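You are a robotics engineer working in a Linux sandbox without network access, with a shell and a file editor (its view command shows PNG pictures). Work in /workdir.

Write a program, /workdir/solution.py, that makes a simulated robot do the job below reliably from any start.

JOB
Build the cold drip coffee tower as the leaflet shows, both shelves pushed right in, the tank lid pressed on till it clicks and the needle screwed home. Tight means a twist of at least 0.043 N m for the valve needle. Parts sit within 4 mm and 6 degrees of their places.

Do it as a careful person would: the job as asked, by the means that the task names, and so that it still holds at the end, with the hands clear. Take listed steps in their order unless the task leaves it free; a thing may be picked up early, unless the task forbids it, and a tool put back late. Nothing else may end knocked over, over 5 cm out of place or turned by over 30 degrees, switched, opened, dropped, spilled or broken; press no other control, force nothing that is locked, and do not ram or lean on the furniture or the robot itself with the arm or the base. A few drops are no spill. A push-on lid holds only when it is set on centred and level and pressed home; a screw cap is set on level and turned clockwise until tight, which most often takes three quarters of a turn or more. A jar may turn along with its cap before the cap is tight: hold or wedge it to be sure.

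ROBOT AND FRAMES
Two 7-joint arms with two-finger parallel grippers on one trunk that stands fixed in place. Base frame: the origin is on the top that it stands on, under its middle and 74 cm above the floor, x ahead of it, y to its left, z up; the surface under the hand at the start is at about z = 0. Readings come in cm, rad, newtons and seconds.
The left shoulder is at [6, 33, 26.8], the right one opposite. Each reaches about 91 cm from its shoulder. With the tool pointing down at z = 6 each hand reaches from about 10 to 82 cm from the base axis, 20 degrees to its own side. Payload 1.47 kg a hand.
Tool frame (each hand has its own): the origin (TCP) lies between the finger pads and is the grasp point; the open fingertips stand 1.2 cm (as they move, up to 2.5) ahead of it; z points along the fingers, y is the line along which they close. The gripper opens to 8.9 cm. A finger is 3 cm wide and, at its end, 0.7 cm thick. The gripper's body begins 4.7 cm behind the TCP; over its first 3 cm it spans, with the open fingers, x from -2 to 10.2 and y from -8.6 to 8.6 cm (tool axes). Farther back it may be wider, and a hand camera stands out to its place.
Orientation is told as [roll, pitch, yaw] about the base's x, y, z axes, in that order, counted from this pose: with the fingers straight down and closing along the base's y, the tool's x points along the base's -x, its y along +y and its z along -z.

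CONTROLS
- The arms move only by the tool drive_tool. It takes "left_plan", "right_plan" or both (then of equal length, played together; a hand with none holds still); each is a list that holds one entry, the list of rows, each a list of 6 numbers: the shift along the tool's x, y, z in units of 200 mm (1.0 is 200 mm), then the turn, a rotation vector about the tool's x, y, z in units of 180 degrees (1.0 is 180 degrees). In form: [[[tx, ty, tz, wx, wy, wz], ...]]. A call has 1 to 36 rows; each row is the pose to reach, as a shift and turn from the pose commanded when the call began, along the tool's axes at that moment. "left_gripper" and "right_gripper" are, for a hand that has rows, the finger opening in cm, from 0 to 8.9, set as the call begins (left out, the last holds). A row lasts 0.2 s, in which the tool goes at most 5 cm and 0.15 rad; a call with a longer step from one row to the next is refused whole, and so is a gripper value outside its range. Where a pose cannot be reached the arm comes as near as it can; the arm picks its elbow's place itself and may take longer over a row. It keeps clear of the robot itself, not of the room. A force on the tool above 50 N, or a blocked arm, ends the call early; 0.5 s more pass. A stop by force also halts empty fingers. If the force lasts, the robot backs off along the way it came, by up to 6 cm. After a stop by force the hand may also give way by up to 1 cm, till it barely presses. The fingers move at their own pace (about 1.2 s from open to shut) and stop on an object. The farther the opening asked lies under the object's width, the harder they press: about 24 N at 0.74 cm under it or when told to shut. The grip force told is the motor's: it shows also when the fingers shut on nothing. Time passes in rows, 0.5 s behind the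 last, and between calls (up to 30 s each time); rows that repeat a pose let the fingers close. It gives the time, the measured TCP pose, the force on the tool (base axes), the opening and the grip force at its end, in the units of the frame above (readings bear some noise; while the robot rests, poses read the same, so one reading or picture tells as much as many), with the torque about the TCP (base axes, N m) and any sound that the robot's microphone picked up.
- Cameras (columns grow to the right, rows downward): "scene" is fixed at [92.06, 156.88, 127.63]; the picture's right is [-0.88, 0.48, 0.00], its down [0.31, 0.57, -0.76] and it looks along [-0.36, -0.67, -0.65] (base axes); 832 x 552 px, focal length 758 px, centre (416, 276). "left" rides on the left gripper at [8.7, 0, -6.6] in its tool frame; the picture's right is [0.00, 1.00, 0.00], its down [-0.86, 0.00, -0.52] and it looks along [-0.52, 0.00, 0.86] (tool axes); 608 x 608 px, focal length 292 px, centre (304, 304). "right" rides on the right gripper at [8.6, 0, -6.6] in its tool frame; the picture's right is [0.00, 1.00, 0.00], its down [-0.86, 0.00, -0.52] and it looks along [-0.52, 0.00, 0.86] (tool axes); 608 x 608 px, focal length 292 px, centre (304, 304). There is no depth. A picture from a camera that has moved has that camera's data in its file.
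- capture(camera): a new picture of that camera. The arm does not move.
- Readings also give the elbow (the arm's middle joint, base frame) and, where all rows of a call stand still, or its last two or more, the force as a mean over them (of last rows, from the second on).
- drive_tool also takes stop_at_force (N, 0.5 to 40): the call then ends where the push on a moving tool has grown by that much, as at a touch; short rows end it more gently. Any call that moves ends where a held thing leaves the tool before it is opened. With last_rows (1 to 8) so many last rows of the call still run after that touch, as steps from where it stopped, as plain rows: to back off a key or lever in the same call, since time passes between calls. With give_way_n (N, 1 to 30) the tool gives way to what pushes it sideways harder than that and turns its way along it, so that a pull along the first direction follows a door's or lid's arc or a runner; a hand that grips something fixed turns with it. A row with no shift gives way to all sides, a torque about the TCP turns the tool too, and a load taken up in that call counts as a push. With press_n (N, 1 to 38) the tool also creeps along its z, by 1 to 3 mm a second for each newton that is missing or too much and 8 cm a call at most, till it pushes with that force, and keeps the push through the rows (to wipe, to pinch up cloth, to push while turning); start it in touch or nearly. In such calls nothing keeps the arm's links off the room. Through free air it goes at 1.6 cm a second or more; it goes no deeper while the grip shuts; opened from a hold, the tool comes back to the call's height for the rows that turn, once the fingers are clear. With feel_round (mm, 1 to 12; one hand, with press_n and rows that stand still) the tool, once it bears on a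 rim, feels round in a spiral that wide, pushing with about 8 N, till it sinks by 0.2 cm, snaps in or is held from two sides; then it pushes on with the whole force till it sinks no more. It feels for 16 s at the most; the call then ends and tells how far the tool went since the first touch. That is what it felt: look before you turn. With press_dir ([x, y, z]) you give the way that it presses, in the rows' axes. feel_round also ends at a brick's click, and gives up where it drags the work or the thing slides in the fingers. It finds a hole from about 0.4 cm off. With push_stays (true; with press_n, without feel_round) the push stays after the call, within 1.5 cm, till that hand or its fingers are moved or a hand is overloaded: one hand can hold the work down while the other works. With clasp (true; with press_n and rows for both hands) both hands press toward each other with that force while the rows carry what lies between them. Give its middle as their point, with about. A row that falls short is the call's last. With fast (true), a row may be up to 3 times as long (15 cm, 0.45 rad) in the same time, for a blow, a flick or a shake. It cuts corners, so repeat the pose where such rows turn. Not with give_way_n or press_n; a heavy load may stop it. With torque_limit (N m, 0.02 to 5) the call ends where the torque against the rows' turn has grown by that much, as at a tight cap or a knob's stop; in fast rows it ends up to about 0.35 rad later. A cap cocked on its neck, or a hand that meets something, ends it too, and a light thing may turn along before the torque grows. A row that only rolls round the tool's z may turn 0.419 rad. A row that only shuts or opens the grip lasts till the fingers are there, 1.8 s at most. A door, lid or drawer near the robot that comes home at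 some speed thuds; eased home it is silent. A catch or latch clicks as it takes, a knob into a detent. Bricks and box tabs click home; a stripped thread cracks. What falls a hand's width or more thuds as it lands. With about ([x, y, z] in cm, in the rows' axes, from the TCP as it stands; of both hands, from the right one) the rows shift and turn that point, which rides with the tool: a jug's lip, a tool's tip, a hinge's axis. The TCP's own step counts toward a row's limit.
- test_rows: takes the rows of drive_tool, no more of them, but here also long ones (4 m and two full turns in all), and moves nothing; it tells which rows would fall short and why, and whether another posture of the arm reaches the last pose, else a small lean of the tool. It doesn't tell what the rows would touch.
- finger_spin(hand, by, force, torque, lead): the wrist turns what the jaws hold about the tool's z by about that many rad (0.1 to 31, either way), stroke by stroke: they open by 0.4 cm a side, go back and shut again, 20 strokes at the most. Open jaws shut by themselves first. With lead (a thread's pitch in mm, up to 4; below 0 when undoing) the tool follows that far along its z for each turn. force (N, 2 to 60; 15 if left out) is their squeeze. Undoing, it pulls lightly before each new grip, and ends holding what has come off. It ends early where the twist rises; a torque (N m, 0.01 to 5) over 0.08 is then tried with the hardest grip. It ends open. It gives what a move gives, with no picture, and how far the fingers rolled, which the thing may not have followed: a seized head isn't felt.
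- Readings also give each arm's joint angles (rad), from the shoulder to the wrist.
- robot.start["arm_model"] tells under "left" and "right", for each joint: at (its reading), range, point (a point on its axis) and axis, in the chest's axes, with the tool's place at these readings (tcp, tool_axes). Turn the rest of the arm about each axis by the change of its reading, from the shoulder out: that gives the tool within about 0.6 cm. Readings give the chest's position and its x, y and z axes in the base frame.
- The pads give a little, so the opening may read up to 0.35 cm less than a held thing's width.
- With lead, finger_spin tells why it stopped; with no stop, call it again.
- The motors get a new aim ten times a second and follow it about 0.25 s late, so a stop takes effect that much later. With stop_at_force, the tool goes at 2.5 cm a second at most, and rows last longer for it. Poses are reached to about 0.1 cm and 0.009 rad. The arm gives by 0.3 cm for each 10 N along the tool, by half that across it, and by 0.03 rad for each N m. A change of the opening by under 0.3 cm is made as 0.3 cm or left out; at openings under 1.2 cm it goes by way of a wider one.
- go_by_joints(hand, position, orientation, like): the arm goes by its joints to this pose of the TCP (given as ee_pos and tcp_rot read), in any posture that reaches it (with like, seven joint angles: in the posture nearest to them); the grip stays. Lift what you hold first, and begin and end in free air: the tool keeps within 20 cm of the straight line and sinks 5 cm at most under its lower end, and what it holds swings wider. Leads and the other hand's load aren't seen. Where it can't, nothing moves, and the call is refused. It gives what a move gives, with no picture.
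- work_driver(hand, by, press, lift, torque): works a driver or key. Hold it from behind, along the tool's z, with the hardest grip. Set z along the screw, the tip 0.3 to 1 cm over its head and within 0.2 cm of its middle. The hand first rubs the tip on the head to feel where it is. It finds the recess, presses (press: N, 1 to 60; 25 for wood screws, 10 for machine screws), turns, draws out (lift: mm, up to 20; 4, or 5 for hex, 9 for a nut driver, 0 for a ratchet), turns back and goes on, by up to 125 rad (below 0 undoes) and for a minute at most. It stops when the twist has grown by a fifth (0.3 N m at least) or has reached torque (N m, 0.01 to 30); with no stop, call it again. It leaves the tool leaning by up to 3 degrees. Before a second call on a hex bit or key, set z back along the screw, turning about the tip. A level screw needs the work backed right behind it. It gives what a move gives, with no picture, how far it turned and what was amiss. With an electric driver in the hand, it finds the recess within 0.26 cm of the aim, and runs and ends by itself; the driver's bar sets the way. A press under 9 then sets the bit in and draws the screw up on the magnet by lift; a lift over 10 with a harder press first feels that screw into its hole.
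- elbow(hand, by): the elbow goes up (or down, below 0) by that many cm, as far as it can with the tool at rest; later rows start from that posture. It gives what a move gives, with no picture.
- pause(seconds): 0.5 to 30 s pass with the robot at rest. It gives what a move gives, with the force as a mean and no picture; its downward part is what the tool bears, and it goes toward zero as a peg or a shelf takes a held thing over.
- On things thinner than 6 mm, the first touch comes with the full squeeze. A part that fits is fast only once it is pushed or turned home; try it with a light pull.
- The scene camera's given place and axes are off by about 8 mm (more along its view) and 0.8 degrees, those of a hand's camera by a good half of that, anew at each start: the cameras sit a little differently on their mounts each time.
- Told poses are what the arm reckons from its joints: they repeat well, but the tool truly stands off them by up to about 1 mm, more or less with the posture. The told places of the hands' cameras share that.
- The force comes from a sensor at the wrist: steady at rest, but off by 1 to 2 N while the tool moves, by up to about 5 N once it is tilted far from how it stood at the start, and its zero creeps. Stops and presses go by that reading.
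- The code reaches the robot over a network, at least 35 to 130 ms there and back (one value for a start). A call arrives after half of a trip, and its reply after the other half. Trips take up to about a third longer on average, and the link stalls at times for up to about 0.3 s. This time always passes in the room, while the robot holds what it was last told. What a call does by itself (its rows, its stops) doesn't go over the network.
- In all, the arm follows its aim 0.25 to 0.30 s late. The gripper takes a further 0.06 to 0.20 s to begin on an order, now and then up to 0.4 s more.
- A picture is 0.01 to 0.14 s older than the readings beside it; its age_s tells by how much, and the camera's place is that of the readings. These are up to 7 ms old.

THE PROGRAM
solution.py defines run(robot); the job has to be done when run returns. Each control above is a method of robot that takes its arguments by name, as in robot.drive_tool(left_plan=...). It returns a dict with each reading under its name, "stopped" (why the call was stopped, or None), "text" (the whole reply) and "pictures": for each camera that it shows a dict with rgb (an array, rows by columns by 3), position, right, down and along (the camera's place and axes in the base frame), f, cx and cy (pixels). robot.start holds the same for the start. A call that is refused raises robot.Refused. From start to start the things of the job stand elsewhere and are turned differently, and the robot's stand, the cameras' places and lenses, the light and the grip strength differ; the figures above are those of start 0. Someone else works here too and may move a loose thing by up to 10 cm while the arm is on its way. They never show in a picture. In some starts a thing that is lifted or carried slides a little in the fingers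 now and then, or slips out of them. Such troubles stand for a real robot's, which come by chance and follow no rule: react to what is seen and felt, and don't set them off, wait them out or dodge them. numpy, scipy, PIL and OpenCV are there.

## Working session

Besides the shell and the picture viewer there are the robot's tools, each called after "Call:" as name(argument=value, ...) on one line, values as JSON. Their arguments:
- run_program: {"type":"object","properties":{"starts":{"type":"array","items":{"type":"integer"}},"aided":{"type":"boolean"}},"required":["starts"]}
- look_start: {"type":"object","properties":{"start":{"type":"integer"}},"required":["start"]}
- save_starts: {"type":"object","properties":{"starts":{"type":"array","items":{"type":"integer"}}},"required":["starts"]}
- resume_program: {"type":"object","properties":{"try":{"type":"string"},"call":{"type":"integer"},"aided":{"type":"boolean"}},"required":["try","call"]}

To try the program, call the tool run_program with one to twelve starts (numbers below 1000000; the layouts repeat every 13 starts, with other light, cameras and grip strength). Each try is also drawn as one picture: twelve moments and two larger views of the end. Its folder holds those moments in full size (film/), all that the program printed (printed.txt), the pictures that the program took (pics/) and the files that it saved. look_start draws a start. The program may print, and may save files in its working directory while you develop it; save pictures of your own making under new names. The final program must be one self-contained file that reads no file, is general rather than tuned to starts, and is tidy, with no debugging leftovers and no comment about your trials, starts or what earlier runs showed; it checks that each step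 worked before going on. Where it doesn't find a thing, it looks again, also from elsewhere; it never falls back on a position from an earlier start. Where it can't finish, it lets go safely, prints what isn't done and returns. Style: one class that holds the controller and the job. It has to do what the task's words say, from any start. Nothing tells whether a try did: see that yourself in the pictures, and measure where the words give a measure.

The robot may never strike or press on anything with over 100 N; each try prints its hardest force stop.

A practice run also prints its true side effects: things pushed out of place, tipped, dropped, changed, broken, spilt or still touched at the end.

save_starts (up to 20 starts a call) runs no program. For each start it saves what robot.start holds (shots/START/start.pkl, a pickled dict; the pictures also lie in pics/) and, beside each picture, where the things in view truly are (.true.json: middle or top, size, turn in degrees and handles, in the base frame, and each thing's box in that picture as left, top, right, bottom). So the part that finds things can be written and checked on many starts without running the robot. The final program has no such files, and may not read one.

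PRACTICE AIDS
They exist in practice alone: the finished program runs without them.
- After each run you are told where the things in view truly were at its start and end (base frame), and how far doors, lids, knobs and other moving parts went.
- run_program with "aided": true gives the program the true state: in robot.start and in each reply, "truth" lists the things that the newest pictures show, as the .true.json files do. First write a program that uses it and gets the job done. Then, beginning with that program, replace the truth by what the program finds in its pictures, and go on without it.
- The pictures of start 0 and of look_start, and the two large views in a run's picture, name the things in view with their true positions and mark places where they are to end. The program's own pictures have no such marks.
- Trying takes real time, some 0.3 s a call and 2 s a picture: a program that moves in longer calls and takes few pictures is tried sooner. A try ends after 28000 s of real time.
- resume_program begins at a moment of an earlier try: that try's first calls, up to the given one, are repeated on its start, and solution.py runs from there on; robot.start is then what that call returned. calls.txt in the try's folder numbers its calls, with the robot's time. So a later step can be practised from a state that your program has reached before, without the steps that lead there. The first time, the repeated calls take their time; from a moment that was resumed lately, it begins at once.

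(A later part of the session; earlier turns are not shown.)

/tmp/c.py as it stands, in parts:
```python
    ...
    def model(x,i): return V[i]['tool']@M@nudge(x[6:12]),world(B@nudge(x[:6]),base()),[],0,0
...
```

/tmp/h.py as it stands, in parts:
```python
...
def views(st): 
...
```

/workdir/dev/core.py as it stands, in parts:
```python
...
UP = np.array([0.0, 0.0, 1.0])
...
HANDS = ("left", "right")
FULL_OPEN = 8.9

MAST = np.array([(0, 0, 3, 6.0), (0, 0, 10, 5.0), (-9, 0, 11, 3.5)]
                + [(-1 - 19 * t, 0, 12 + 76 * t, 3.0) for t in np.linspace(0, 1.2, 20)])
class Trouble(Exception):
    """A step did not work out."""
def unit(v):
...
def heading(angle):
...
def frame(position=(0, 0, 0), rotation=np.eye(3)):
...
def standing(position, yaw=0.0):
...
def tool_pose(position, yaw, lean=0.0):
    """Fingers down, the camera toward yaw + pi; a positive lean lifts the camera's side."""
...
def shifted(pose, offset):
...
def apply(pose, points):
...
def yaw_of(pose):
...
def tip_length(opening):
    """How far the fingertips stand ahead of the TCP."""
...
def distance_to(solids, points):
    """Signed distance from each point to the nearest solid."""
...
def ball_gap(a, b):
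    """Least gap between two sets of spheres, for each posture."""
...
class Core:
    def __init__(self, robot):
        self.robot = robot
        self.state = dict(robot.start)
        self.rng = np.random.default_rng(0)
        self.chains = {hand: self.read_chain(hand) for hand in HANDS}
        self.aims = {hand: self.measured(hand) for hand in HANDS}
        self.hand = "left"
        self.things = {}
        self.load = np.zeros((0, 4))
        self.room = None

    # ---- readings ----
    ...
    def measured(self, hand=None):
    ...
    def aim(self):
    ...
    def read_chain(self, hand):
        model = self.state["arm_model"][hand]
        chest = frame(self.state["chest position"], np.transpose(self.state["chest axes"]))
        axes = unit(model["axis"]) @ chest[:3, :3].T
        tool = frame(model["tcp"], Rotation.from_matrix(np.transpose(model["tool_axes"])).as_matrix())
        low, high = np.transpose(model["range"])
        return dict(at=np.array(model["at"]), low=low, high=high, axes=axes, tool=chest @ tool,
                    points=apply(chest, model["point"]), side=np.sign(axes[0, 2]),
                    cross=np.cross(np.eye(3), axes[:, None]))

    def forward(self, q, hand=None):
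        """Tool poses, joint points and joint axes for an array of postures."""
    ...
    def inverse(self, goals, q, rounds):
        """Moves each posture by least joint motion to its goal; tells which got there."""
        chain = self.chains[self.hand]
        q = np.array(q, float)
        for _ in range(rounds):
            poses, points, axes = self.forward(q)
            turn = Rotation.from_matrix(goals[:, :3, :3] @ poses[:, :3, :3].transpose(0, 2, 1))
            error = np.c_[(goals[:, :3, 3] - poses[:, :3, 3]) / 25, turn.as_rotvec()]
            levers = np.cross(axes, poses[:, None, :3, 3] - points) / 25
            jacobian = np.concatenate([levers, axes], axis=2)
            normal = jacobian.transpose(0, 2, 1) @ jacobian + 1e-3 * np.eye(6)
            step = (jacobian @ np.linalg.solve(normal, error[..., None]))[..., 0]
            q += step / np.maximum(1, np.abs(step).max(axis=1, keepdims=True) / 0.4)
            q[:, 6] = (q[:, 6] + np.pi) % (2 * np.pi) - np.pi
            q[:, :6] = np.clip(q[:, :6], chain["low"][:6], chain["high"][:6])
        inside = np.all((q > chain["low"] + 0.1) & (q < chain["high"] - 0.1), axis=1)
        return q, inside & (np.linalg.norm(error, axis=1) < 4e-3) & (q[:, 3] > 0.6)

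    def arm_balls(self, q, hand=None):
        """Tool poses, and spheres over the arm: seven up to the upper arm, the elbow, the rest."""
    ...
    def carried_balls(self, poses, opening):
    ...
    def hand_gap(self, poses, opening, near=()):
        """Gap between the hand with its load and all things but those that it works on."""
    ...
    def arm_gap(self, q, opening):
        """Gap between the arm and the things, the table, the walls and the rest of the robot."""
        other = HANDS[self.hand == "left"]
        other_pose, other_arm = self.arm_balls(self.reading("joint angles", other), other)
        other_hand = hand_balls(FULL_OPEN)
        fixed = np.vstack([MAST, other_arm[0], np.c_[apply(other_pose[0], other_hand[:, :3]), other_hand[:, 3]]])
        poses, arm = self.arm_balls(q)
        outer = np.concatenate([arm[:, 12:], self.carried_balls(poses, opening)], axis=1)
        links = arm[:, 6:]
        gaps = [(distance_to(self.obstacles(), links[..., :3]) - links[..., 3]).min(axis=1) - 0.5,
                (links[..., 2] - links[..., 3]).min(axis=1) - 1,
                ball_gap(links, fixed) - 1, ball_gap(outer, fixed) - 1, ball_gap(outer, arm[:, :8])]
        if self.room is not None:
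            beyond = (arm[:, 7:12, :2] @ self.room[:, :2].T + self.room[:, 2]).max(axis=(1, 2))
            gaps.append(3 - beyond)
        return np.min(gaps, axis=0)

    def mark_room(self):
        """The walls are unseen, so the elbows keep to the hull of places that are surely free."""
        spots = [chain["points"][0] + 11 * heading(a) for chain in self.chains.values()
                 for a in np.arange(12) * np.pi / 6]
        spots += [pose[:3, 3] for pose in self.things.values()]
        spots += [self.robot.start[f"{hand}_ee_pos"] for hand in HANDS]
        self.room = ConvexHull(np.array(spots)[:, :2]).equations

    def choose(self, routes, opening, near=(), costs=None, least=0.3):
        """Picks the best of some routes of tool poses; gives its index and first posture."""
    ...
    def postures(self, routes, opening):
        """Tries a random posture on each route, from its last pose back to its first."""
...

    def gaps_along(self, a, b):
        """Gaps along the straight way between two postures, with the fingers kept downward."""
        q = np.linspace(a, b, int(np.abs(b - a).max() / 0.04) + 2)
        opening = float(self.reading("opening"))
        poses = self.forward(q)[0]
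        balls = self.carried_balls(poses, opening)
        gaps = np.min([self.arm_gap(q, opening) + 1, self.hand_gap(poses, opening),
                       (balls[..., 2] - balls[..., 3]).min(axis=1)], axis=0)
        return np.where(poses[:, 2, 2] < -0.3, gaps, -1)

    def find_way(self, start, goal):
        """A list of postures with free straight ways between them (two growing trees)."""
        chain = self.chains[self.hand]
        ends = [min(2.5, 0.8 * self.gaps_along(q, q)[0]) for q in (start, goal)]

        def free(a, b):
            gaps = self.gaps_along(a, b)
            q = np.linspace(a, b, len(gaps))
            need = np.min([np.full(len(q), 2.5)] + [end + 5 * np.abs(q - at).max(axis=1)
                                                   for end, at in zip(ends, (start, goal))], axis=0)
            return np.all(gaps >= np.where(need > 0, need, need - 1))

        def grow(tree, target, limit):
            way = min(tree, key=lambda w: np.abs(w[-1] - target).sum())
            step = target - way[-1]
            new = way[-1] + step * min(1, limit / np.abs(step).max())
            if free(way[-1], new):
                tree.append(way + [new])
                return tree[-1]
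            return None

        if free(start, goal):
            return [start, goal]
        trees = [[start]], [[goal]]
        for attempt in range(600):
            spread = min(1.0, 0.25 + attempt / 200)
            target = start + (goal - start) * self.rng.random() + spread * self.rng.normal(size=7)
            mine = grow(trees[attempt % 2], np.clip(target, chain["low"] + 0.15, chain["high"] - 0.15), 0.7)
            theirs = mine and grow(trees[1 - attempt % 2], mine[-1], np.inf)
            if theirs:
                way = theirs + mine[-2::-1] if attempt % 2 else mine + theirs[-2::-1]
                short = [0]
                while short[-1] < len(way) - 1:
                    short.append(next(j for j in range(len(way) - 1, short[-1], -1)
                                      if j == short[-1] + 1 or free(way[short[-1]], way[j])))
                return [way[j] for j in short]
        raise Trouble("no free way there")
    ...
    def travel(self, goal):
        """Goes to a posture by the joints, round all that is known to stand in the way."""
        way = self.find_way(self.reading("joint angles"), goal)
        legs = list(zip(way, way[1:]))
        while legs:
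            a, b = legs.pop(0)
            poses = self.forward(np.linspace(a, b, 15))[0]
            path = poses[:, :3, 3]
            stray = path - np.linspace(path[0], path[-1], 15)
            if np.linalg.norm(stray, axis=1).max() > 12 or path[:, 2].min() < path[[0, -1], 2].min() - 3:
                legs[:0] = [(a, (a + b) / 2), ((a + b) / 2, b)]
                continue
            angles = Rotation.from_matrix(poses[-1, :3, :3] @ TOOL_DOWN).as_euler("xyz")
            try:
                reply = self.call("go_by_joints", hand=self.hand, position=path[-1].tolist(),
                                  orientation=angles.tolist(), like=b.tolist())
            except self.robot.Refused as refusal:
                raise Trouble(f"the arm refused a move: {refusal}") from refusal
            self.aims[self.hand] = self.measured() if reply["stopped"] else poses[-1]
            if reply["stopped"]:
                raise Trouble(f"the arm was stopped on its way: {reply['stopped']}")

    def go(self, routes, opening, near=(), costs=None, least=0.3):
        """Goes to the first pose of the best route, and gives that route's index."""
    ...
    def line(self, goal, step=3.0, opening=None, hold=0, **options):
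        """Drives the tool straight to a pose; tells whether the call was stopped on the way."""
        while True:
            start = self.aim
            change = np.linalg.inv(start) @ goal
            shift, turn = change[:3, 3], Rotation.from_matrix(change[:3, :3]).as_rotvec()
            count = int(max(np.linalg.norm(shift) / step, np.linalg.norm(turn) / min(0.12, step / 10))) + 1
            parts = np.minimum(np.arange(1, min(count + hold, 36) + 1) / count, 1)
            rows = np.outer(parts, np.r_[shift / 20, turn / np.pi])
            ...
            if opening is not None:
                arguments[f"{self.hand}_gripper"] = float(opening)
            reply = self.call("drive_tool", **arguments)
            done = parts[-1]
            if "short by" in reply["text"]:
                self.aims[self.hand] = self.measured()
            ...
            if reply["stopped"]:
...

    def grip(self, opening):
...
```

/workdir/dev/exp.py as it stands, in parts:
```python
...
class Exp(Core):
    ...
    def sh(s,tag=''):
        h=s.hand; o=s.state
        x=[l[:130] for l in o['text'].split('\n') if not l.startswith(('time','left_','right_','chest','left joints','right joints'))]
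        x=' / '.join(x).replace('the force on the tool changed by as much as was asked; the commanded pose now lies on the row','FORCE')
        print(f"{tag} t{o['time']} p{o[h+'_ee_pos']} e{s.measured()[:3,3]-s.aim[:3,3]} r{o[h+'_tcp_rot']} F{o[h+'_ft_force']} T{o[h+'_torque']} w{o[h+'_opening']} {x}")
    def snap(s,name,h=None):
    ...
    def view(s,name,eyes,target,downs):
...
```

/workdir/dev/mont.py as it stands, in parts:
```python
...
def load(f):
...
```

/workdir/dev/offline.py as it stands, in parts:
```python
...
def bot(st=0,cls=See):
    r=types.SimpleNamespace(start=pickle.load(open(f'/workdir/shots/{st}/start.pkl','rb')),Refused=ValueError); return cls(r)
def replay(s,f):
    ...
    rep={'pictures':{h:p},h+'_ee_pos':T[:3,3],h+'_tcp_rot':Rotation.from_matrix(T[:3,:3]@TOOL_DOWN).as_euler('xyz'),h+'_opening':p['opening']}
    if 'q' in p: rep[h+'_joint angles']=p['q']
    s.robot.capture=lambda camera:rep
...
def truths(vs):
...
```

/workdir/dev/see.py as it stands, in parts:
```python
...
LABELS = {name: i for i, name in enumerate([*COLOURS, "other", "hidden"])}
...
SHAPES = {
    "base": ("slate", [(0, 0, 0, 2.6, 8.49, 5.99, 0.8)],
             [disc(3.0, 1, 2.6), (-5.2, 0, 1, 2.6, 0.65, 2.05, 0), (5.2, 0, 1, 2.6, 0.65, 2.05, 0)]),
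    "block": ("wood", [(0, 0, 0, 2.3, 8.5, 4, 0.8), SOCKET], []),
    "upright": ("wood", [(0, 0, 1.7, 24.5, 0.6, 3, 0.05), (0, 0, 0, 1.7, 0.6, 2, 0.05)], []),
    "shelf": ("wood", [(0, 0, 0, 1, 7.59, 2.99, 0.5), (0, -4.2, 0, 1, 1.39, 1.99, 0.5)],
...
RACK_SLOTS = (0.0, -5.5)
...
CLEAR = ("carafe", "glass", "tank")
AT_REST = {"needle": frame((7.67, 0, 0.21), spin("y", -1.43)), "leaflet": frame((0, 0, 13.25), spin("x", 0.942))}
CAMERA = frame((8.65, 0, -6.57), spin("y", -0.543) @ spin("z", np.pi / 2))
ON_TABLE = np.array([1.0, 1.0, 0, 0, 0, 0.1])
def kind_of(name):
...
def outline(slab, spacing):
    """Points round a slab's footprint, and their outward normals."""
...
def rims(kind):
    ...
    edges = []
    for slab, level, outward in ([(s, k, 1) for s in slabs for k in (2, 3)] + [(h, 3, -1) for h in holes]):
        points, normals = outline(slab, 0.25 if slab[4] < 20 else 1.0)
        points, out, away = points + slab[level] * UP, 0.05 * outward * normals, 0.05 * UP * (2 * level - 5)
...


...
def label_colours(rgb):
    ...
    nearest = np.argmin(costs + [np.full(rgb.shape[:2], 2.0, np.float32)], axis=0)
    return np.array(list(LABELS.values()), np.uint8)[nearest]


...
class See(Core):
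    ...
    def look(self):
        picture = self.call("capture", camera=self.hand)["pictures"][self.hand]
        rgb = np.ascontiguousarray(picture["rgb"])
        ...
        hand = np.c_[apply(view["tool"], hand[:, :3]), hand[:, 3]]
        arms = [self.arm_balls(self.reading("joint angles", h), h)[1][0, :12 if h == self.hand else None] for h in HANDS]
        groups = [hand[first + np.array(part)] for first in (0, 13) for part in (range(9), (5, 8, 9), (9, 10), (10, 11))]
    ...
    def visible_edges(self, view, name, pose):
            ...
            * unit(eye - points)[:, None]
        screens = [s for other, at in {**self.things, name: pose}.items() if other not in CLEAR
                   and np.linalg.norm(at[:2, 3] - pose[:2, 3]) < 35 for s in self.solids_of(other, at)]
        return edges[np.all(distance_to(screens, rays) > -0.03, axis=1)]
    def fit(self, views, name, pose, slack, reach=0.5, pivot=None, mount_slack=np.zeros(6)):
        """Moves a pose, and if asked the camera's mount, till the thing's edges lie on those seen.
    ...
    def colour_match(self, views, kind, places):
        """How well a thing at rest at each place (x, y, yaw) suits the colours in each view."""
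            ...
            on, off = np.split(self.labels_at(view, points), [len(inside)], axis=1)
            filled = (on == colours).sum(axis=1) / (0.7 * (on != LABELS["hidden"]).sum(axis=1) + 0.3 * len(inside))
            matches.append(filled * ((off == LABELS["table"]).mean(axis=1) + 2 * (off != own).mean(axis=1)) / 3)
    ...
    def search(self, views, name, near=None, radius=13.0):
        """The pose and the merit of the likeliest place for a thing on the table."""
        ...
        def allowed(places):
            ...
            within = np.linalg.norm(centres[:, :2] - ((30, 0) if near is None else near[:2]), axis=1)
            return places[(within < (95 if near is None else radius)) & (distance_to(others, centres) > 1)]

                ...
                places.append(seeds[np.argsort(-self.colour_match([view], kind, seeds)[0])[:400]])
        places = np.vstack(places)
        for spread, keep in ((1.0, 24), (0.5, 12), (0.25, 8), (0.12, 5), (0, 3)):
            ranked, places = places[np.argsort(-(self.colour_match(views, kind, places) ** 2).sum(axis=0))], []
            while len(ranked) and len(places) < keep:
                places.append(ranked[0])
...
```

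```bash
cd /workdir/dev; python - <<'E'
s=open('see.py').read()
s=s.replace('''    return np.array(list(LABELS.values()), np.uint8)[nearest]''','''    labels = np.array(list(LABELS.values()), np.uint8)[nearest]
    paper = cv2.morphologyEx((labels == LABELS["paper"]).astype(np.uint8), cv2.MORPH_OPEN, np.ones((3, 3)))
    paper = cv2.morphologyEx(paper, cv2.MORPH_CLOSE, np.ones((9, 9)))
    sheets = cv2.findContours(paper, cv2.RETR_EXTERNAL, cv2.CHAIN_APPROX_SIMPLE)[0]
    return cv2.drawContours(labels, [s for s in sheets if cv2.contourArea(s) > 3000], -1, LABELS["paper"], -1)''')
s=s.replace("{**self.things, name: pose}.items() if other not in CLEAR\n                   and np","{**self.things, name: pose}.items() if (other == name or other not in CLEAR)\n                   and np")
s=s.replace("(distance_to(others, centres) > 1)]","(distance_to(others, centres) > (1 if turned else 2.5))]")
s=s.replace('''            filled = (on == colours).sum(axis=1) /''','''            hits = (on == colours) + 0.6 * (kind == "needle") * (on == LABELS["wood"])
            filled = hits.sum(axis=1) /''')
s=s.replace("outline(slab, 0.25 if slab[4] < 20 else 1.0)","outline(slab, {\"leaflet\": 1.0, \"upright\": 0.12}.get(kind, 0.25))")
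s=s.replace('''        places = np.vstack(places)
''','''        places = np.vstack(places)
        if not len(places):
            return None, 0.0
''')
open('see.py','w').write(s)

s=open('core.py').read()
s=s.replace('''        low, high = np.transpose(model["range"])
''','''        low, high = np.clip(np.transpose(model["range"]), *JOINT_BOUNDS)
''')
s=s.replace('''FULL_OPEN = 8.9
''','''FULL_OPEN = 8.9
JOINT_BOUNDS = np.array([(-2.6, -1.15, -1.7, 0.5, -2.0, -0.6, -3.2), (2.6, 1.7, 1.7, 3.1, 2.0, 2.8, 3.2)])
''')
s=s.replace('''axis=1) < 4e-3) & (q[:, 3] > 0.6)''','''axis=1) < 4e-3)''')
a=s.index("    def gaps_along"); b=s.index("        def grow(")
s=s[:a]+'''    def gaps_along(self, a, b):
        """Tool poses and gaps along the straight way between two postures."""
        q = np.linspace(a, b, int(np.abs(b - a).max() / 0.04) + 2)
        opening = float(self.reading("opening"))
        poses = self.forward(q)[0]
        balls = self.carried_balls(poses, opening)
        return q, poses, np.min([self.arm_gap(q, opening) + 1, self.hand_gap(poses, opening),
                                 (balls[..., 2] - balls[..., 3]).min(axis=1)], axis=0)

    def find_way(self, start, goal):
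        """A list of postures with free straight ways between them (two growing trees)."""
        ends = [min(2.5, 0.8 * self.gaps_along(q, q)[2][0]) for q in (start, goal)]
        ups = self.forward([start, goal])[0][:, 2, :3]
        sway = np.arccos(min(1, ups[0] @ ups[1])) / 2 + (0.25 if self.held else 0.9)

        def free(a, b):
            q, poses, gaps = self.gaps_along(a, b)
            need = np.min([np.full(len(q), 2.5)] + [end + 5 * np.abs(q - at).max(axis=1)
                                                   for end, at in zip(ends, (start, goal))], axis=0)
            return (np.all(gaps >= np.where(need > 0, need, need - 1))
                    and np.all((poses[:, 2, :3] @ ups.T).max(axis=1) > np.cos(sway)))

'''+s[b:]
a=s.index("        trees = [[start]]"); b=s.index("            theirs = mine and")
s=s[:a]+'''        trees, spread = ([[start]], [[goal]]), np.linspace(0.2, 1, 900)[:, None]
        share = np.clip(self.rng.uniform(-0.3, 1.3, (len(spread), 1)), 0, 1)
        targets = start + (goal - start) * share
        poses = self.forward(targets)[0]
        poses[:, :3, 3] += spread * (self.rng.normal(size=(len(spread), 3)) * [14, 14, 10] + 18 * UP)
        targets, good = self.inverse(poses, targets + 0.6 * spread * self.rng.normal(size=targets.shape), 12)
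        for attempt, target in enumerate(targets[good]):
            mine = grow(trees[attempt % 2], target, 1.0)
'''+s[b:]
s=s.replace("        self.load = np.zeros((0, 4))\n","        self.held = None\n        self.load = np.zeros((0, 4))\n")
s=s.replace('''            beyond = (arm[:, 7:12, :2] @ self.room[:, :2].T + self.room[:, 2]).max(axis=(1, 2))
            gaps.append(3 - beyond)''','''            beyond = (arm[:, 7:, :2] @ self.room[:, :2].T + self.room[:, 2]).max(axis=2)
            gaps += [3 - beyond[:, :5].max(axis=1), 10 - beyond.max(axis=1)]''')
s=s.replace('''spots += [self.robot.start[f"{hand}_ee_pos"] for hand in HANDS]''','''spots += [self.robot.start[f"{hand}_ee_pos"] for hand in HANDS] + [(36, 30, 0), (36, -30, 0)]''')
s=s.replace('''        self.room = ConvexHull(np.array(spots)[:, :2]).equations''','''        self.free_spots += spots
        self.room = ConvexHull(np.array(self.free_spots)[:, :2]).equations''').replace("        self.room = None\n","        self.free_spots = []\n        self.room = None\n")
open('core.py','w').write(s)
E
cat > job.py <<'E'
from see import *

TURNS = np.arange(12) * np.pi / 6
PARTS = ["first shelf", "second shelf", "carafe", "glass", "basket", "ring", "collar", "plate", "nozzle",
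         "tank", "lid", "needle"]
# Width between the pads, and the height of the fingertips over the part's foot.
GRIPS = {"carafe": (5.76, 4.4), "ring": (5.76, 0.88), "collar": (5.18, 1.15), "glass": (4.96, 3.6),
         "basket": (5.34, 2.2), "plate": (1.3, 1.05), "nozzle": (5.18, 1.25), "tank": (5.76, 4.2),
         "lid": (5.78, 0.78), "upright": (1.2, 20.7), "shelf": (2.78, 0.15)}
IN_HAND = np.array([0.3, 0.05, 0.3, 0.01, 0.1, 0.01])


def aimed(point, yaw, lean, seen):
    """The tool pose whose camera has a point at the place `seen` in its own frame."""
    pose = tool_pose((0, 0, 0), yaw, lean)
    return shifted(pose, np.asarray(point) - apply(pose @ CAMERA, seen))


def apart(a, b):
    return np.linalg.norm(a[:2, 3] - b[:2, 3])


class Job(See):
    def __init__(self, robot):
        super().__init__(robot)
        self.views = []
        self.hold = None
        self.mark_room()

    def note(self, *a):
        pass

    # ---- surveying ----

    def view_point(self, point, distance, lowest, yaws=TURNS, costs=np.zeros(12)):
        """Looks at a point from about that distance, with the TCP no lower than `lowest`."""
        options = [(aimed(point, yaw, lean, distance * unit((0, -0.25, 1))), cost + 2 * abs(lean - 0.3))
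                   for yaw, cost in zip(yaws, costs) for lean in (0, 0.2, 0.4, 0.6, 0.8)]
        poses = [shifted(pose, UP * max(0, lowest - pose[2, 3])) for pose, _ in options]
        try:
            _, posture = self.choose([[pose] for pose in poses], FULL_OPEN, costs=[c for _, c in options], least=2.5)
        except Trouble:
            return []
        self.travel(posture)
        return [self.look()]

    def find(self, name, views, near=None):
        pose, merit = self.search(views, name, near)
        self.note("search", name, merit, pose)
        if merit > 0.3:
            self.things[name] = pose
        return merit > 0.3

    def calibrate(self, views):
        for reach in (1.5, 0.5):
            self.things["base"], self.mounts[self.hand], found = self.fit(
                views, "base", self.things["base"], ON_TABLE, reach, mount_slack=np.repeat([0.5, 0.01], 3))
        self.note("calibrated", found, self.things["base"], self.mounts[self.hand][:3, 3])
        return found

    def survey(self):
        for self.hand in HANDS:
            self.line(shifted(self.aim, UP * (42 - self.aim[2, 3])))
        for self.hand, side in zip(HANDS, (1, -1)):
            self.go([[aimed((36, side * 30, 0), side * np.pi / 2, 0.54, (0, 0, 54))]], FULL_OPEN)
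            self.views.append(self.look())
        if not self.find("base", self.views):
            raise Trouble("the base was not found")
        self.find("rack", self.views)
        self.mark_room()
        base = self.things["base"][:3, 3]
        self.hand = HANDS[int(base[1] > 0)]
        side = 1 if self.hand == "left" else -1
        self.go([[tool_pose((6, 33 * side, 42) + 27 * heading(side * a), side * a + turn)]
                 for a in (0.6, 0.3, 0) for turn in (2, 3, 4)], FULL_OPEN, costs=np.repeat([0, 2, 4], 3))
        self.hand = HANDS[self.hand == "left"]
        self.views = [view for view in self.views if view["hand"] == self.hand]
        for angle in np.arange(6) * np.pi / 3:
            self.views += self.view_point(base + 30 * heading(angle), 50, 36)
        self.calibrate(self.views)
        for name in ["rack", "leaflet"] + PARTS:
            self.find(name, self.views)
        self.mark_room()
        close = []
        for yaw in np.arange(4) * np.pi / 2:
            turns = np.array([0, -0.3, 0.3, -0.6, 0.6])
            close += self.view_point(base + 2.6 * UP, 22, 11, yaw + turns, 3 * np.abs(turns))
        self.calibrate(self.views + close)
        rack = self.things.pop("rack")
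        self.things["block"] = rack
        for name, x in zip(("first upright", "second upright"), RACK_SLOTS):
            self.things[name] = rack @ frame((x, 0, 0.6))

    # ---- handling ----

    def settle(self, goal, **options):
        """Drives to a pose and takes out what the arm still stands off it."""
        self.line(goal, hold=2, **options)
        error = goal @ np.linalg.inv(self.measured())
        self.line(error @ goal, hold=2)
        return error

    def take_hold(self, name, pose):
        self.held, self.hold = name, np.linalg.inv(self.measured()) @ pose
        self.things.pop(name, None)
        balls = []
        for x, y, low, high, half_x, half_y, _ in SHAPES[kind_of(name)][1]:
            radius = min(half_x, half_y, max((high - low) / 2, 1.0))
            counts = [np.linspace(-half + radius, half - radius, int(np.ceil(half / radius))) if half > radius else [0]
                      for half in (half_x, half_y, (high - low) / 2)]
            balls += [(x + i, y + j, (low + high) / 2 + k, 1.1 * radius) for i in counts[0] for j in counts[1]
                      for k in counts[2]]
        balls = np.array(balls)
        self.load = np.c_[apply(self.hold, balls[:, :3]), balls[:, 3]]

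    def let_go(self, opening):
        self.things[self.held] = self.measured() @ self.hold
        self.held, self.load = None, np.zeros((0, 4))
        self.grip(opening)

    def locate(self, name, view):
        """Measures a thing anew from close by; searches round its old place if it has left."""
        kind = kind_of(name)
        slack = ON_TABLE * [1, 1, 1, 1, 1, kind not in GRIPS or kind in ("shelf", "upright")]
        pose, _, found = self.fit([view], name, self.things[name], slack)
        self.note("locate", name, found, pose)
        if found > 0.5:
            self.things[name] = pose
        return found > 0.5

    def pick(self, name, grasps, lift=9.0):
        """Takes a thing by the best of some grasps, given in its own frame."""
        width = GRIPS[kind_of(name)][0]
        opening = min(width + 2.2, FULL_OPEN)
        for _ in range(4):
            start = self.things[name]
            self.grip(opening)
            index = self.go([[shifted(start @ g, UP * z) for z in (lift, lift / 2, 0)] for g in grasps], opening, [name])
            grasp = grasps[index]
            if not self.locate(name, self.look()):
                self.find(name, [self.look()], start[:3, 3])
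                continue
            self.line(shifted(self.things[name] @ grasp, UP * 4))
            self.line(self.things[name] @ grasp, step=0.5, hold=2, stop_at_force=6)
            if kind_of(name) != "upright" and not self.locate(name, self.look()):
                self.line(shifted(self.aim, UP * lift))
                continue
            reading = self.grip(width - 0.25 if name == "collar" else 0)
            self.note("grip", name, reading)
            pose = self.things[name]
            tool = self.measured()
            offset = (np.linalg.inv(tool) @ pose @ grasp)[1, 3]
            self.take_hold(name, shifted(pose, -offset * tool[:3, 1]))
            self.line(shifted(self.aim, UP * 2.5), step=0.4)
            self.line(shifted(self.aim, UP * (lift - 2.5)))
            return
        raise Trouble(f"the {name} could not be picked up")

    def check_hold(self, view):
        tool = view["tool"]
        pose, _, found = self.fit([view], self.held, tool @ self.hold, IN_HAND, 0.4, tool)
        change = np.linalg.inv(tool) @ pose @ np.linalg.inv(self.hold)
        self.note("hold loose", self.held, found, change[:3, 3], np.degrees(Rotation.from_matrix(change[:3, :3]).as_rotvec()))
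        tight = np.array([0.3, 0.05, 0.005, 0.01, 0.1 if "upright" in self.held else 0.002, 0.01])
        pose, _, found = self.fit([view], self.held, tool @ self.hold, tight, 0.3, tool)
        change = np.linalg.inv(tool) @ pose @ np.linalg.inv(self.hold)
        self.note("hold tight", self.held, found, change[:3, 3], np.degrees(Rotation.from_matrix(change[:3, :3]).as_rotvec()))
        self.hold = np.linalg.inv(tool) @ pose
        return found

    def round_grasps(self, kind, yaws=TURNS, back=0.0):
        width, tips = GRIPS[kind]
        return [tool_pose(UP * (tips + tip_length(width)) - back * heading(yaw), yaw) for yaw in yaws]
E
cat > dbg.py <<'E'
import pickle,time,os
from job import *
np.set_printoptions(precision=2,suppress=True,linewidth=200)
def fmt(a):
    if isinstance(a,np.ndarray) and a.shape==(4,4): return f"[{a[0,3]:.2f} {a[1,3]:.2f} {a[2,3]:.2f} y{np.degrees(yaw_of(a)):.1f} t{np.degrees(np.arccos(min(1,abs(a[2,2])))):.1f}]"
    if isinstance(a,(float,np.floating)): return f"{a:.2f}"
    return str(a)
class Dbg(Job):
    n=0; ncall=0; quiet=()
    def note(s,*a):
        if a[0] not in s.quiet: print(f"#{s.ncall}",*map(fmt,a))
    def call(s,control,**a):
        before=s.reading('joint angles')
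        try: o=Job.call(s,control,**a)
        except s.robot.Refused as e:
            print('REFUSED',control,before,np.array(a.get('like',0)),str(e)[:150]); raise
        s.ncall+=1
        if control=='go_by_joints':
            q=s.reading('joint angles')
            if o['stopped'] or np.abs(q-a['like']).max()>.15: print('GO from',before,'plan',np.array(a['like']),'got',q,o['stopped'])
        if control=='capture' and a['camera']!='scene':
            h=a['camera']; pic=dict(o['pictures'][h]); pic.update(truth=o.get('truth'),tool=s.measured(h),opening=float(s.reading('opening',h)),hand=h,q=s.reading('joint angles',h),things=dict(s.things),held=s.held,hold=s.hold,mount=s.mounts[h])
            pickle.dump(pic,open(f'v{s.ncall:03d}.pkl','wb'))
        x=s.extra()
        if 'click' in x or 'thud' in x or 'sound' in x or 'left the' in x: print(f'#{s.ncall} !!',x)
        return o
    def extra(s):
        x=[l[:160] for l in s.state['text'].split('\n') if not l.startswith(('time','left_','right_','chest','left joints','right joints'))]
        return ' / '.join(x).replace('the force on the tool changed by as much as was asked; the commanded pose now lies on the row','FORCE')
    def sh(s,tag=''):
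        h=s.hand; o=s.state
        print(f"#{s.ncall} {tag} p{o[h+'_ee_pos']} e{s.measured()[:3,3]-s.aim[:3,3]} F{o[h+'_ft_force']} T{o[h+'_torque']} w{o[h+'_opening']} {s.extra()}")
    def ts(s,*ks):
        tr=s.state.get('truth') or []
        print('   TRUE',' | '.join(f"{t['name'].split()[-1]} {t['centre'][:2]} z{t['foot_top_z']} y{t['yaw']} t{t['tilt']}" for t in tr if t['name'].split()[-1] in ks))
    def save(s,name):
        d={k:v for k,v in s.__dict__.items() if k not in('robot','state','views')}
        pickle.dump(d,open(f'/workdir/dev/st_{name}.pkl','wb')); print('SAVED',name,s.ncall,s.state['time'])
    def restore(s,name):
        s.__dict__.update(pickle.load(open(f'/workdir/dev/st_{name}.pkl','rb')))
E
python /tmp/g.py 13 15 17 > /tmp/o1 2>&1 & python /tmp/g.py 20 21 22 23 >/tmp/o2 2>&1; wait; cat /tmp/o1 /tmp/o2
cat > ../solution.py <<'E'
import sys
sys.path.insert(0,'/workdir/dev')
from dbg import *
def run(robot):
    s=Dbg(robot); t=time.process_time()
    s.survey(); print(time.process_time()-t)
    s.save('a')
E
```

```text
13 9 base 0.97/0.1 rack 0.62/0.1/-0 leaf 0.21/12.6/151 shel 0.98/0.2 shel 0.86/0.1 cara 0.68/0.1 glas 0.38/0.3 bask 0.79/0.1 ring 0.89/0.1 coll 0.89/0.1 plat 0.83/0.0 nozz 0.82/0.1 tank 0.11/1.2 lid 0.86/0.1 need 0.60/0.1
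15 10 base 0.94/0.0 rack 0.70/0.1/-1 leaf 0.31/66.2/84 shel 0.94/0.1 shel 0.85/0.0 cara 0.39/5.6 glas 0.63/0.0 bask 0.80/0.0 ring 0.85/0.0 coll 0.88/0.0 plat 0.90/0.0 nozz 0.82/0.1 tank 0.53/0.1 lid 0.85/0.1 need 0.68/0.0
17 11 base 0.92/0.0 rack 0.66/0.1/1 leaf 0.44/0.2/-0 shel 0.87/0.1 shel 0.20/5.9 cara 0.47/0.1 glas 0.56/0.0 bask 0.75/0.1 ring 0.83/0.1 coll 0.89/0.1 plat 0.09/59.9 nozz 0.68/0.1 tank 0.48/0.1 lid 0.80/0.1 need 0.17/65.5
20 11 base 0.95/0.0 rack 0.71/17.1/48 leaf 0.29/0.9/0 shel 0.91/0.0 shel 0.78/0.0 cara 0.84/0.1 glas 0.35/0.0 bask 0.61/0.0 ring 0.70/0.0 coll 0.88/0.0 plat 0.83/0.1 nozz 0.72/0.0 tank 0.30/0.3 lid 0.87/0.0 need 0.47/0.1
21 12 base 0.91/0.1 rack 0.69/16.5/10 leaf 0.38/0.2/0 shel 0.98/0.2 shel 0.92/0.1 cara 0.50/0.2 glas 0.54/0.1 bask 0.67/0.1 ring 0.88/0.1 coll 0.87/0.1 plat 0.91/0.2 nozz 0.90/0.2 tank 0.18/1.4 lid 0.85/0.2 need 0.42/1.6
22 11 base 0.93/0.1 rack 0.55/0.2/0 leaf 0.36/1.1/-1 shel 0.89/0.0 shel 0.70/0.1 cara 0.57/0.0 glas 0.51/0.2 bask 0.49/0.2 ring 0.84/0.1 coll 0.82/0.1 plat 0.79/0.1 nozz 0.70/0.1 tank 0.44/0.2 lid 0.79/0.1 need 0.18/55.9
23 8 base 0.97/0.1 rack 0.79/0.1/-0 leaf 0.42/12.2/163 shel 0.97/0.1 shel 0.96/0.1 cara 0.84/0.1 glas 0.66/0.1 bask 0.69/0.2 ring 0.82/0.1 coll 0.91/0.1 plat 0.85/0.2 nozz 0.89/0.1 tank 0.54/0.3 lid 0.86/0.3 need 0.69/0.1
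```

Call:
run_program(starts=[10], aided=true)

```text
start 10: the program crashed; ended at 9 s after 4 calls; force stops 0; side effects: none; picture: runs/013_start10/film.png
truly, at the start (base frame, cm): slate base middle [30.2, 25.6, 1.3], turned 163.0 degrees; slotted upright middle [20.9, -2.8, 12.8], turned 71.0 degrees; slotted shelf middle [54.2, 7.5, 0.5], turned 108.0 degrees; slotted upright middle [22.7, 2.4, 12.8], turned 71.0 degrees; slotted shelf middle [39.8, -11.2, 0.5], turned -159.0 degrees; coffee carafe middle [36.0, 41.5, 3.6], turned 146.0 degrees; funnel ring middle [40.8, 6.1, 0.9], turned 56.0 degrees; rubber collar middle [56.2, 24.7, 0.9], turned -144.0 degrees; brew glass middle [25.3, 56.2, 3.1], turned 130.0 degrees; coffee basket middle [49.8, 39.8, 2.0], turned -130.0 degrees; shower plate middle [27.0, 66.9, 1.2], turned 50.0 degrees; drip nozzle middle [41.1, 52.1, 1.2], turned 157.0 degrees; water tank middle [36.3, 64.3, 3.6], turned 109.0 degrees; tank lid middle [53.2, 55.4, 0.8], turned 116.0 degrees; valve needle middle [44.1, 24.5, 0.8], turned -35.0 degrees; parts block middle [22.7, 2.4, 2.3], turned 71.0 degrees
truly, at the end (base frame, cm): slate base middle [30.2, 25.6, 1.3], turned 163.0 degrees; slotted upright middle [20.9, -2.8, 12.8], turned 71.0 degrees; slotted shelf middle [54.2, 7.5, 0.5], turned 108.0 degrees; slotted upright middle [22.7, 2.4, 12.8], turned 71.0 degrees; slotted shelf middle [39.8, -11.2, 0.5], turned -159.0 degrees; coffee carafe middle [36.0, 41.5, 3.6], turned 146.0 degrees; funnel ring middle [40.8, 6.1, 0.9], turned 56.0 degrees; rubber collar middle [56.2, 24.7, 0.9], turned -144.0 degrees; brew glass middle [25.3, 56.2, 3.1], turned 130.0 degrees; coffee basket middle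 [49.8, 39.8, 2.0], turned -130.0 degrees; shower plate middle [27.0, 66.9, 1.2], turned 50.0 degrees; drip nozzle middle [41.1, 52.1, 1.2], turned 157.0 degrees; water tank middle [36.3, 64.3, 3.6], turned 109.0 degrees; tank lid middle [53.2, 55.4, 0.8], turned 116.0 degrees; valve needle middle [44.1, 24.5, 0.8], turned -35.0 degrees
Traceback (most recent call last):
  File "solution.py", line 6, in run
    s.survey(); print(time.process_time()-t)
    ~~~~~~~~^^
  File "/workdir/dev/job.py", line 65, in survey
    self.go([[aimed((36, side * 30, 0), side * np.pi / 2, 0.54, (0, 0, 54))]], FULL_OPEN)
    ~~~~~~~^^^^^^^^^^^^^^^^^^^^^^^^^^^^^^^^^^^^^^^^^^^^^^^^^^^^^^^^^^^^^^^^^^^^^^^^^^^^^^
  File "/workdir/dev/core.py", line 355, in go
    index, posture = self.choose(routes, opening, near, costs, least)
                     ~~~~~~~~~~~^^^^^^^^^^^^^^^^^^^^^^^^^^^^^^^^^^^^^
  File "/workdir/dev/core.py", line 250, in choose
    raise Trouble("no free posture reaches there")
core.Trouble: no free posture reaches there
```

```bash
cd /workdir/dev; sed -i 's/\[(36, 30, 0), (36, -30, 0)\]/[(36, 38, 0), (36, -38, 0)]/' core.py; cat > /tmp/lay.py <<'E'
import sys,json,glob,pickle; sys.path.insert(0,'/workdir/dev')
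from offline import *
L={}
for lay in range(13):
    lists=[]
    for d in glob.glob('/workdir/shots/*'):
        if int(d.split('/')[-1])%13==lay: lists+=[json.load(open(f))['things'] for f in glob.glob(d+'/pics/*.true.json')]
    if lay<12: lists+=[pickle.load(open(f,'rb'))['truth'] for f in glob.glob(f'/workdir/runs/011_start{lay+13}/*.pkl')]
    tr=truths(lists); th={}
    for k in 'base carafe glass basket ring collar plate nozzle tank lid needle leaflet'.split():
        if k in tr: th[k]=tr[k][0].copy(); th[k][2,3]=0
        else: print(lay,'no',k)
    th['first shelf'],th['second shelf']=tr['shelf']
    U=tr['upright']; d=(np.linalg.inv(U[0])@U[1])[0,3]; th['rack']=(U[0] if d<0 else U[1]).copy(); th['rack'][2,3]=0
    if 'block' in tr: assert np.linalg.norm(tr['block'][0][:2,3]-th['rack'][:2,3])<.2 and abs(yaw_of(tr['block'][0])-yaw_of(U[0]))<.02
    if 'leaflet' in th: th['leaflet']=th['leaflet']@AT_REST['leaflet']
    L[lay]=th
# needle direction from pictures
MM=pickle.load(open('/workdir/dev/mounts011.pkl','rb'))
for lay in range(13):
    c=L[lay]['needle'][:3,3]; st=lay+13; s=bot(st)
    if lay<12:
        h='right' if st==19 else 'left'; s.mounts[h]=MM[st]; V=[replay(s,f) for f in glob.glob(f'/workdir/runs/011_start{st}/*.pkl')]
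        a=np.arange(72)*np.pi/36; P=np.c_[c[0]-3.45*np.cos(a),c[1]-3.45*np.sin(a),a]; m=(s.colour_match(V,'needle',P)**2).sum(0); y=a[m.argmax()]
    else: y=0.
    print(lay,'needle',c[:2],np.degrees(y).round(),np.degrees(yaw_of(L[lay]['needle'])).round(),'leaf',fmt:=L[lay].get('leaflet',np.eye(4))[:2,3])
    L[lay]['needle']=standing(c-3.45*heading(y),y)@AT_REST['needle']
pickle.dump(L,open('/workdir/dev/layouts.pkl','wb'))
E
python /tmp/lay.py
```

```text
2 no leaflet
0 needle [11.7 11. ] 150.0 -144.0 leaf [ 4.  64.5]
1 needle [23.9 17.3] 5.0 4.0 leaf [ 9. 66.]
2 needle [36.5 30.6] 310.0 2.0 leaf [0. 0.]
3 needle [20.4 41.7] 65.0 144.0 leaf [ 3.9 64.3]
4 needle [ 32.8 -11.1] 150.0 -137.0 leaf [38.9 64.6]
5 needle [16.6 -5.2] 35.0 116.0 leaf [43.2 63.6]
6 needle [16.1  4. ] 350.0 -83.0 leaf [ 56.4 -40.7]
7 needle [30.5 34.5] 345.0 -70.0 leaf [28.6 59.7]
8 needle [36.8 35.4] 330.0 -25.0 leaf [33.9 58.3]
9 needle [11.1 11. ] 350.0 -65.0 leaf [ 4.8 66. ]
10 needle [44.1 24.5] 270.0 -35.0 leaf [ 2.  62.1]
11 needle [28.  35.4] 110.0 77.0 leaf [24.4 65.1]
12 needle [25.   2.1] 0.0 -66.0 leaf [29.4 56.6]
```

```bash
cd /workdir/dev; cat > fake.py <<'E'
"""Kinematic stand-in for the robot, with perfect perception."""
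import pickle,time,copy,types
import job
from job import *
np.set_printoptions(precision=2,suppress=True,linewidth=200)
LAY=pickle.load(open('/workdir/dev/layouts.pkl','rb'))
LAY[2]['leaflet']=standing((8.5,65.6,0),np.radians(84))@AT_REST['leaflet']
class Robot:
    class Refused(Exception): pass
    def __init__(r,st):
        r.start=pickle.load(open(f'/workdir/shots/{st}/start.pkl','rb')); r.k=Core(r); r.log=[]; r.w={h:8.9 for h in HANDS}; r.width=None; r.dist=0
        r.q={h:np.array(r.start[h+'_joint angles']) for h in HANDS}; r.T={h:r.k.measured(h) for h in HANDS}
        for h in HANDS:
            lo,hi=np.transpose(r.start['arm_model'][h]['range']); r.k.chains[h].update(low=lo-.1,high=hi+.1)
    def reply(r,text='',stopped=None):
        o=dict(text=text,stopped=stopped)
        for h in HANDS:
            T=r.T[h]; o.update({h+'_ee_pos':T[:3,3].copy(),h+'_tcp_rot':Rotation.from_matrix(T[:3,:3]@TOOL_DOWN).as_euler('xyz'),h+'_joint angles':r.q[h].copy(),h+'_opening':r.w[h],h+'_ft_force':np.zeros(3),h+'_torque':np.zeros(3)})
        return o
    def go_by_joints(r,hand,position,orientation,like):
        r.dist+=np.abs(like-r.q[hand]).max(); r.log+=[(hand,q) for q in np.linspace(r.q[hand],like,8)]
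        r.q[hand]=np.array(like); r.T[hand]=frame(position,Rotation.from_euler('xyz',orientation).as_matrix()@TOOL_DOWN); return r.reply()
    def drive_tool(r,**a):
        for h in HANDS:
            if h+'_plan' not in a: continue
            T0=r.T[h]; r.k.hand=h
            if h+'_gripper' in a: r.w[h]=max(a[h+'_gripper'],r.width or 0) if a[h+'_gripper']<r.w[h] else a[h+'_gripper']
            for row in np.array(a[h+'_plan'][0]):
                G=T0@frame(row[:3]*20,Rotation.from_rotvec(row[3:]*np.pi).as_matrix())
                q,ok=r.k.inverse(G[None],r.q[h][None],6)
                if not ok[0] or np.abs(q[0]-r.q[h]).max()>1.5: return r.reply('short by')
                r.q[h]=q[0]; r.T[h]=G; r.log.append((h,q[0]))
        return r.reply()
def fake(cls):
    class Fake(cls):
        def __init__(s,st,true=None):
            cls.__init__(s,Robot(st)); s.true=copy.deepcopy(true or LAY[st%13]); s.looks=[]
        def look(s): s.looks.append((s.hand,s.measured())); return dict(hand=s.hand,tool=s.measured())
        def search(s,views,name,near=None,**k): return (s.true[name],1.) if name in s.true else (s.things[name],1.)
        def fit(s,views,name,pose,*a,**k): return pose,s.mounts[s.hand],1.
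    return Fake
E
cat > /tmp/k.py <<'E'
import sys; sys.path.insert(0,'/workdir/dev')
from fake import *
import traceback
F=fake(Job)
for st in map(int,sys.argv[1:]):
    s=F(st); t=time.time()
    try:
        s.survey(); out=[]
        for k in 'carafe ring collar glass basket plate nozzle tank lid'.split():
            try: s.choose([[shifted(s.things[k]@g,UP*z) for z in(9,4,0)] for g in s.round_grasps(k)],GRIPS[k][0]+2.2,[k])
            except Trouble: out.append(f"{k} r={np.linalg.norm(s.things[k][:2,3]-s.chains[s.hand]['points'][0,:2]):.0f}")
        print(st,len(s.looks),f'{time.time()-t:.0f}s dist {s.robot.dist:.0f}',out,[int(np.degrees(yaw_of(T))) for h,T in s.looks if T[2,3]<30])
    except Trouble as e: print(st,e,traceback.extract_tb(e.__traceback__)[1].lineno)
E
python /tmp/k.py 0 1 2 3 4 5 > /tmp/o1 2>&1 & python /tmp/k.py 6 7 8 9 10 11 12 >/tmp/o2 2>&1; wait; cat /tmp/o1 /tmp/o2
```

```text
0 12 17s dist 28 [] [-179, -90, 34, 90]
1 no free way there 87
2 12 8s dist 29 ['basket r=21'] [180, -107, 0, 90]
3 no free way there 87
4 12 8s dist 30 [] [179, -90, 0, 90]
5 12 9s dist 28 ['collar r=17'] [180, -90, 0, 90]
6 12 18s dist 31 ['collar r=14', 'plate r=15', 'nozzle r=18'] [-179, -90, -34, 90]
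7 12 7s dist 25 [] [180, -90, 0, 90]
8 12 9s dist 30 ['lid r=77'] [179, -89, 0, 90]
9 12 8s dist 28 ['ring r=12', 'basket r=14'] [-180, -90, 0, 90]
10 12 11s dist 27 [] [180, -107, 34, 90]
11 12 7s dist 26 ['lid r=72'] [-162, -90, 0, 90]
12 12 7s dist 26 ['nozzle r=73'] [180, -90, 0, 90]
```

```bash
cd /workdir/dev; cat > /tmp/l.py <<'E'
import sys; sys.path.insert(0,'/workdir/dev')
from fake import *
s=fake(Job)(9); s.hand='left'; ch=s.chains['left']; print(s.robot.start['arm_model']['left']['range'])
s.things=dict(s.true); s.mark_room(); room=s.room
for r in (12,15,18,21):
  for z in (3,12,22,33,45):
    out=[]
    for yaw in (np.pi,np.pi/2):
        G=tool_pose((6+r,33,z),yaw); q=np.array([[0,-.3,0,2.6,0,1.2,0]]); q,ok=s.inverse(G[None],q,60)
        P,arm=s.arm_balls(q); outer=np.concatenate([arm[:,12:],s.carried_balls(P,8)],1)
        out.append(f"{ok[0]} {q[0]} elbow {arm[0,8,:3]-[6,33,0]} self {ball_gap(outer,arm[:,:8])[0]:.1f} room {(arm[0,7:12,:2]@room[:,:2].T+room[:,2]).max():.1f}")
    print(r,z,out[1])
E
python /tmp/l.py
```

```text
[[-3.05433, 3.05433], [-2.02458, 2.05949], [-3.05433, 3.05433], [-0.05236, 3.15905], [-3.05433, 3.05433], [-1.65806, 3.10669], [-3.05433, 3.05433]]
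12 3 False [-0.   -1.15 -0.02  3.1  -0.02  1.12 -1.57] elbow [-24.61  -0.02  43.54] self 4.4 room 14.9
12 12 False [ 0.   -1.15 -0.    3.1  -0.    1.5  -1.57] elbow [-24.61   0.06  43.55] self -1.5 room 14.8
12 22 False [ 0.01 -1.15 -0.    2.91 -0.    1.73 -1.56] elbow [-24.61   0.22  43.55] self -2.1 room 14.8
12 33 False [ 0.13 -1.15 -0.04  2.55 -0.04  1.86 -1.47] elbow [-24.37   3.46  43.54] self 3.1 room 14.8
12 45 True [ 0.46 -1.04 -0.12  2.09 -0.11  2.08 -1.23] elbow [-19.98  10.56  46.17] self 12.8 room 11.5
15 3 False [ 0.02 -1.15 -0.32  3.1  -0.37  1.   -1.45] elbow [-24.68   2.13  43.31] self 4.7 room 16.0
15 12 False [ 0.02 -1.15 -0.03  3.1  -0.03  1.29 -1.55] elbow [-24.6    0.72  43.54] self 2.1 room 14.9
15 22 False [ 0.04 -1.15 -0.02  2.89 -0.02  1.57 -1.54] elbow [-24.59   1.    43.54] self 1.0 room 14.9
15 33 False [ 0.29 -1.15 -0.12  2.53 -0.11  1.78 -1.35] elbow [-23.38   7.74  43.51] self 5.8 room 14.2
15 45 True [ 0.45 -0.96 -0.14  2.07 -0.13  2.02 -1.26] elbow [-18.68   9.77  47.81] self 14.2 room 10.0
18 3 False [ 0.21 -0.77 -0.51  3.1  -0.57  0.67 -1.27] elbow [-16.15   5.99  51.07] self 4.6 room 9.2
18 12 False [ 0.21 -1.13 -0.27  3.1  -0.27  1.15 -1.37] elbow [-23.46   6.41  43.96] self 4.7 room 14.9
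18 22 False [ 0.23 -1.15 -0.17  2.85 -0.15  1.45 -1.39] elbow [-23.79   6.46  43.48] self 4.1 room 14.8
18 33 False [ 0.38 -1.07 -0.18  2.5  -0.16  1.71 -1.3 ] elbow [-21.34   9.44  45.28] self 8.5 room 12.5
18 45 True [ 0.43 -0.88 -0.16  2.05 -0.14  1.97 -1.3 ] elbow [-17.19   8.85  49.43] self 16.0 room 8.3
21 3 False [ 0.19 -0.47 -0.32  3.1  -0.32  0.46 -1.38] elbow [-8.35  3.25 55.18] self 4.7 room 0.7
21 12 False [ 0.21 -0.9  -0.26  3.04 -0.24  1.   -1.39] elbow [-19.13   5.41  48.95] self 5.6 room 10.7
21 22 True [ 0.29 -1.02 -0.23  2.8  -0.2   1.36 -1.36] elbow [-21.05   7.48  46.47] self 7.1 room 12.4
21 33 True [ 0.36 -0.96 -0.2   2.46 -0.16  1.64 -1.34] elbow [-19.42   8.38  47.74] self 11.3 room 10.6
21 45 True [ 0.41 -0.8  -0.18  2.01 -0.14  1.91 -1.33] elbow [-15.49   7.84  50.98] self 17.3 room 6.4
```

```bash
cd /workdir; cat runs/012_start15/calls.txt | tr '\n' ';'; cat > solution.py <<'E'
import sys
sys.path.insert(0,'/workdir/dev')
from dbg import *
def run(robot):
    print(robot.start['text'][:200]); print(robot.start['left_joint angles'])
    for c in('scene','right'):
        o=robot.capture(camera=c); p=o['pictures'][c]; p['q']=o['left_joint angles']; p['truth']=o['truth']; pickle.dump(p,open(c+'.pkl','wb'))
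E
```

```text
1 1.2 s drive_tool;2 2.6 s drive_tool;3 8.4 s go_by_joints;4 10.5 s go_by_joints;5 15.8 s go_by_joints;6 17.7 s go_by_joints;7 19.1 s go_by_joints;8 25.8 s go_by_joints;9 27.4 s go_by_joints;10 29.2 s go_by_joints;11 30.6 s go_by_joints;
```

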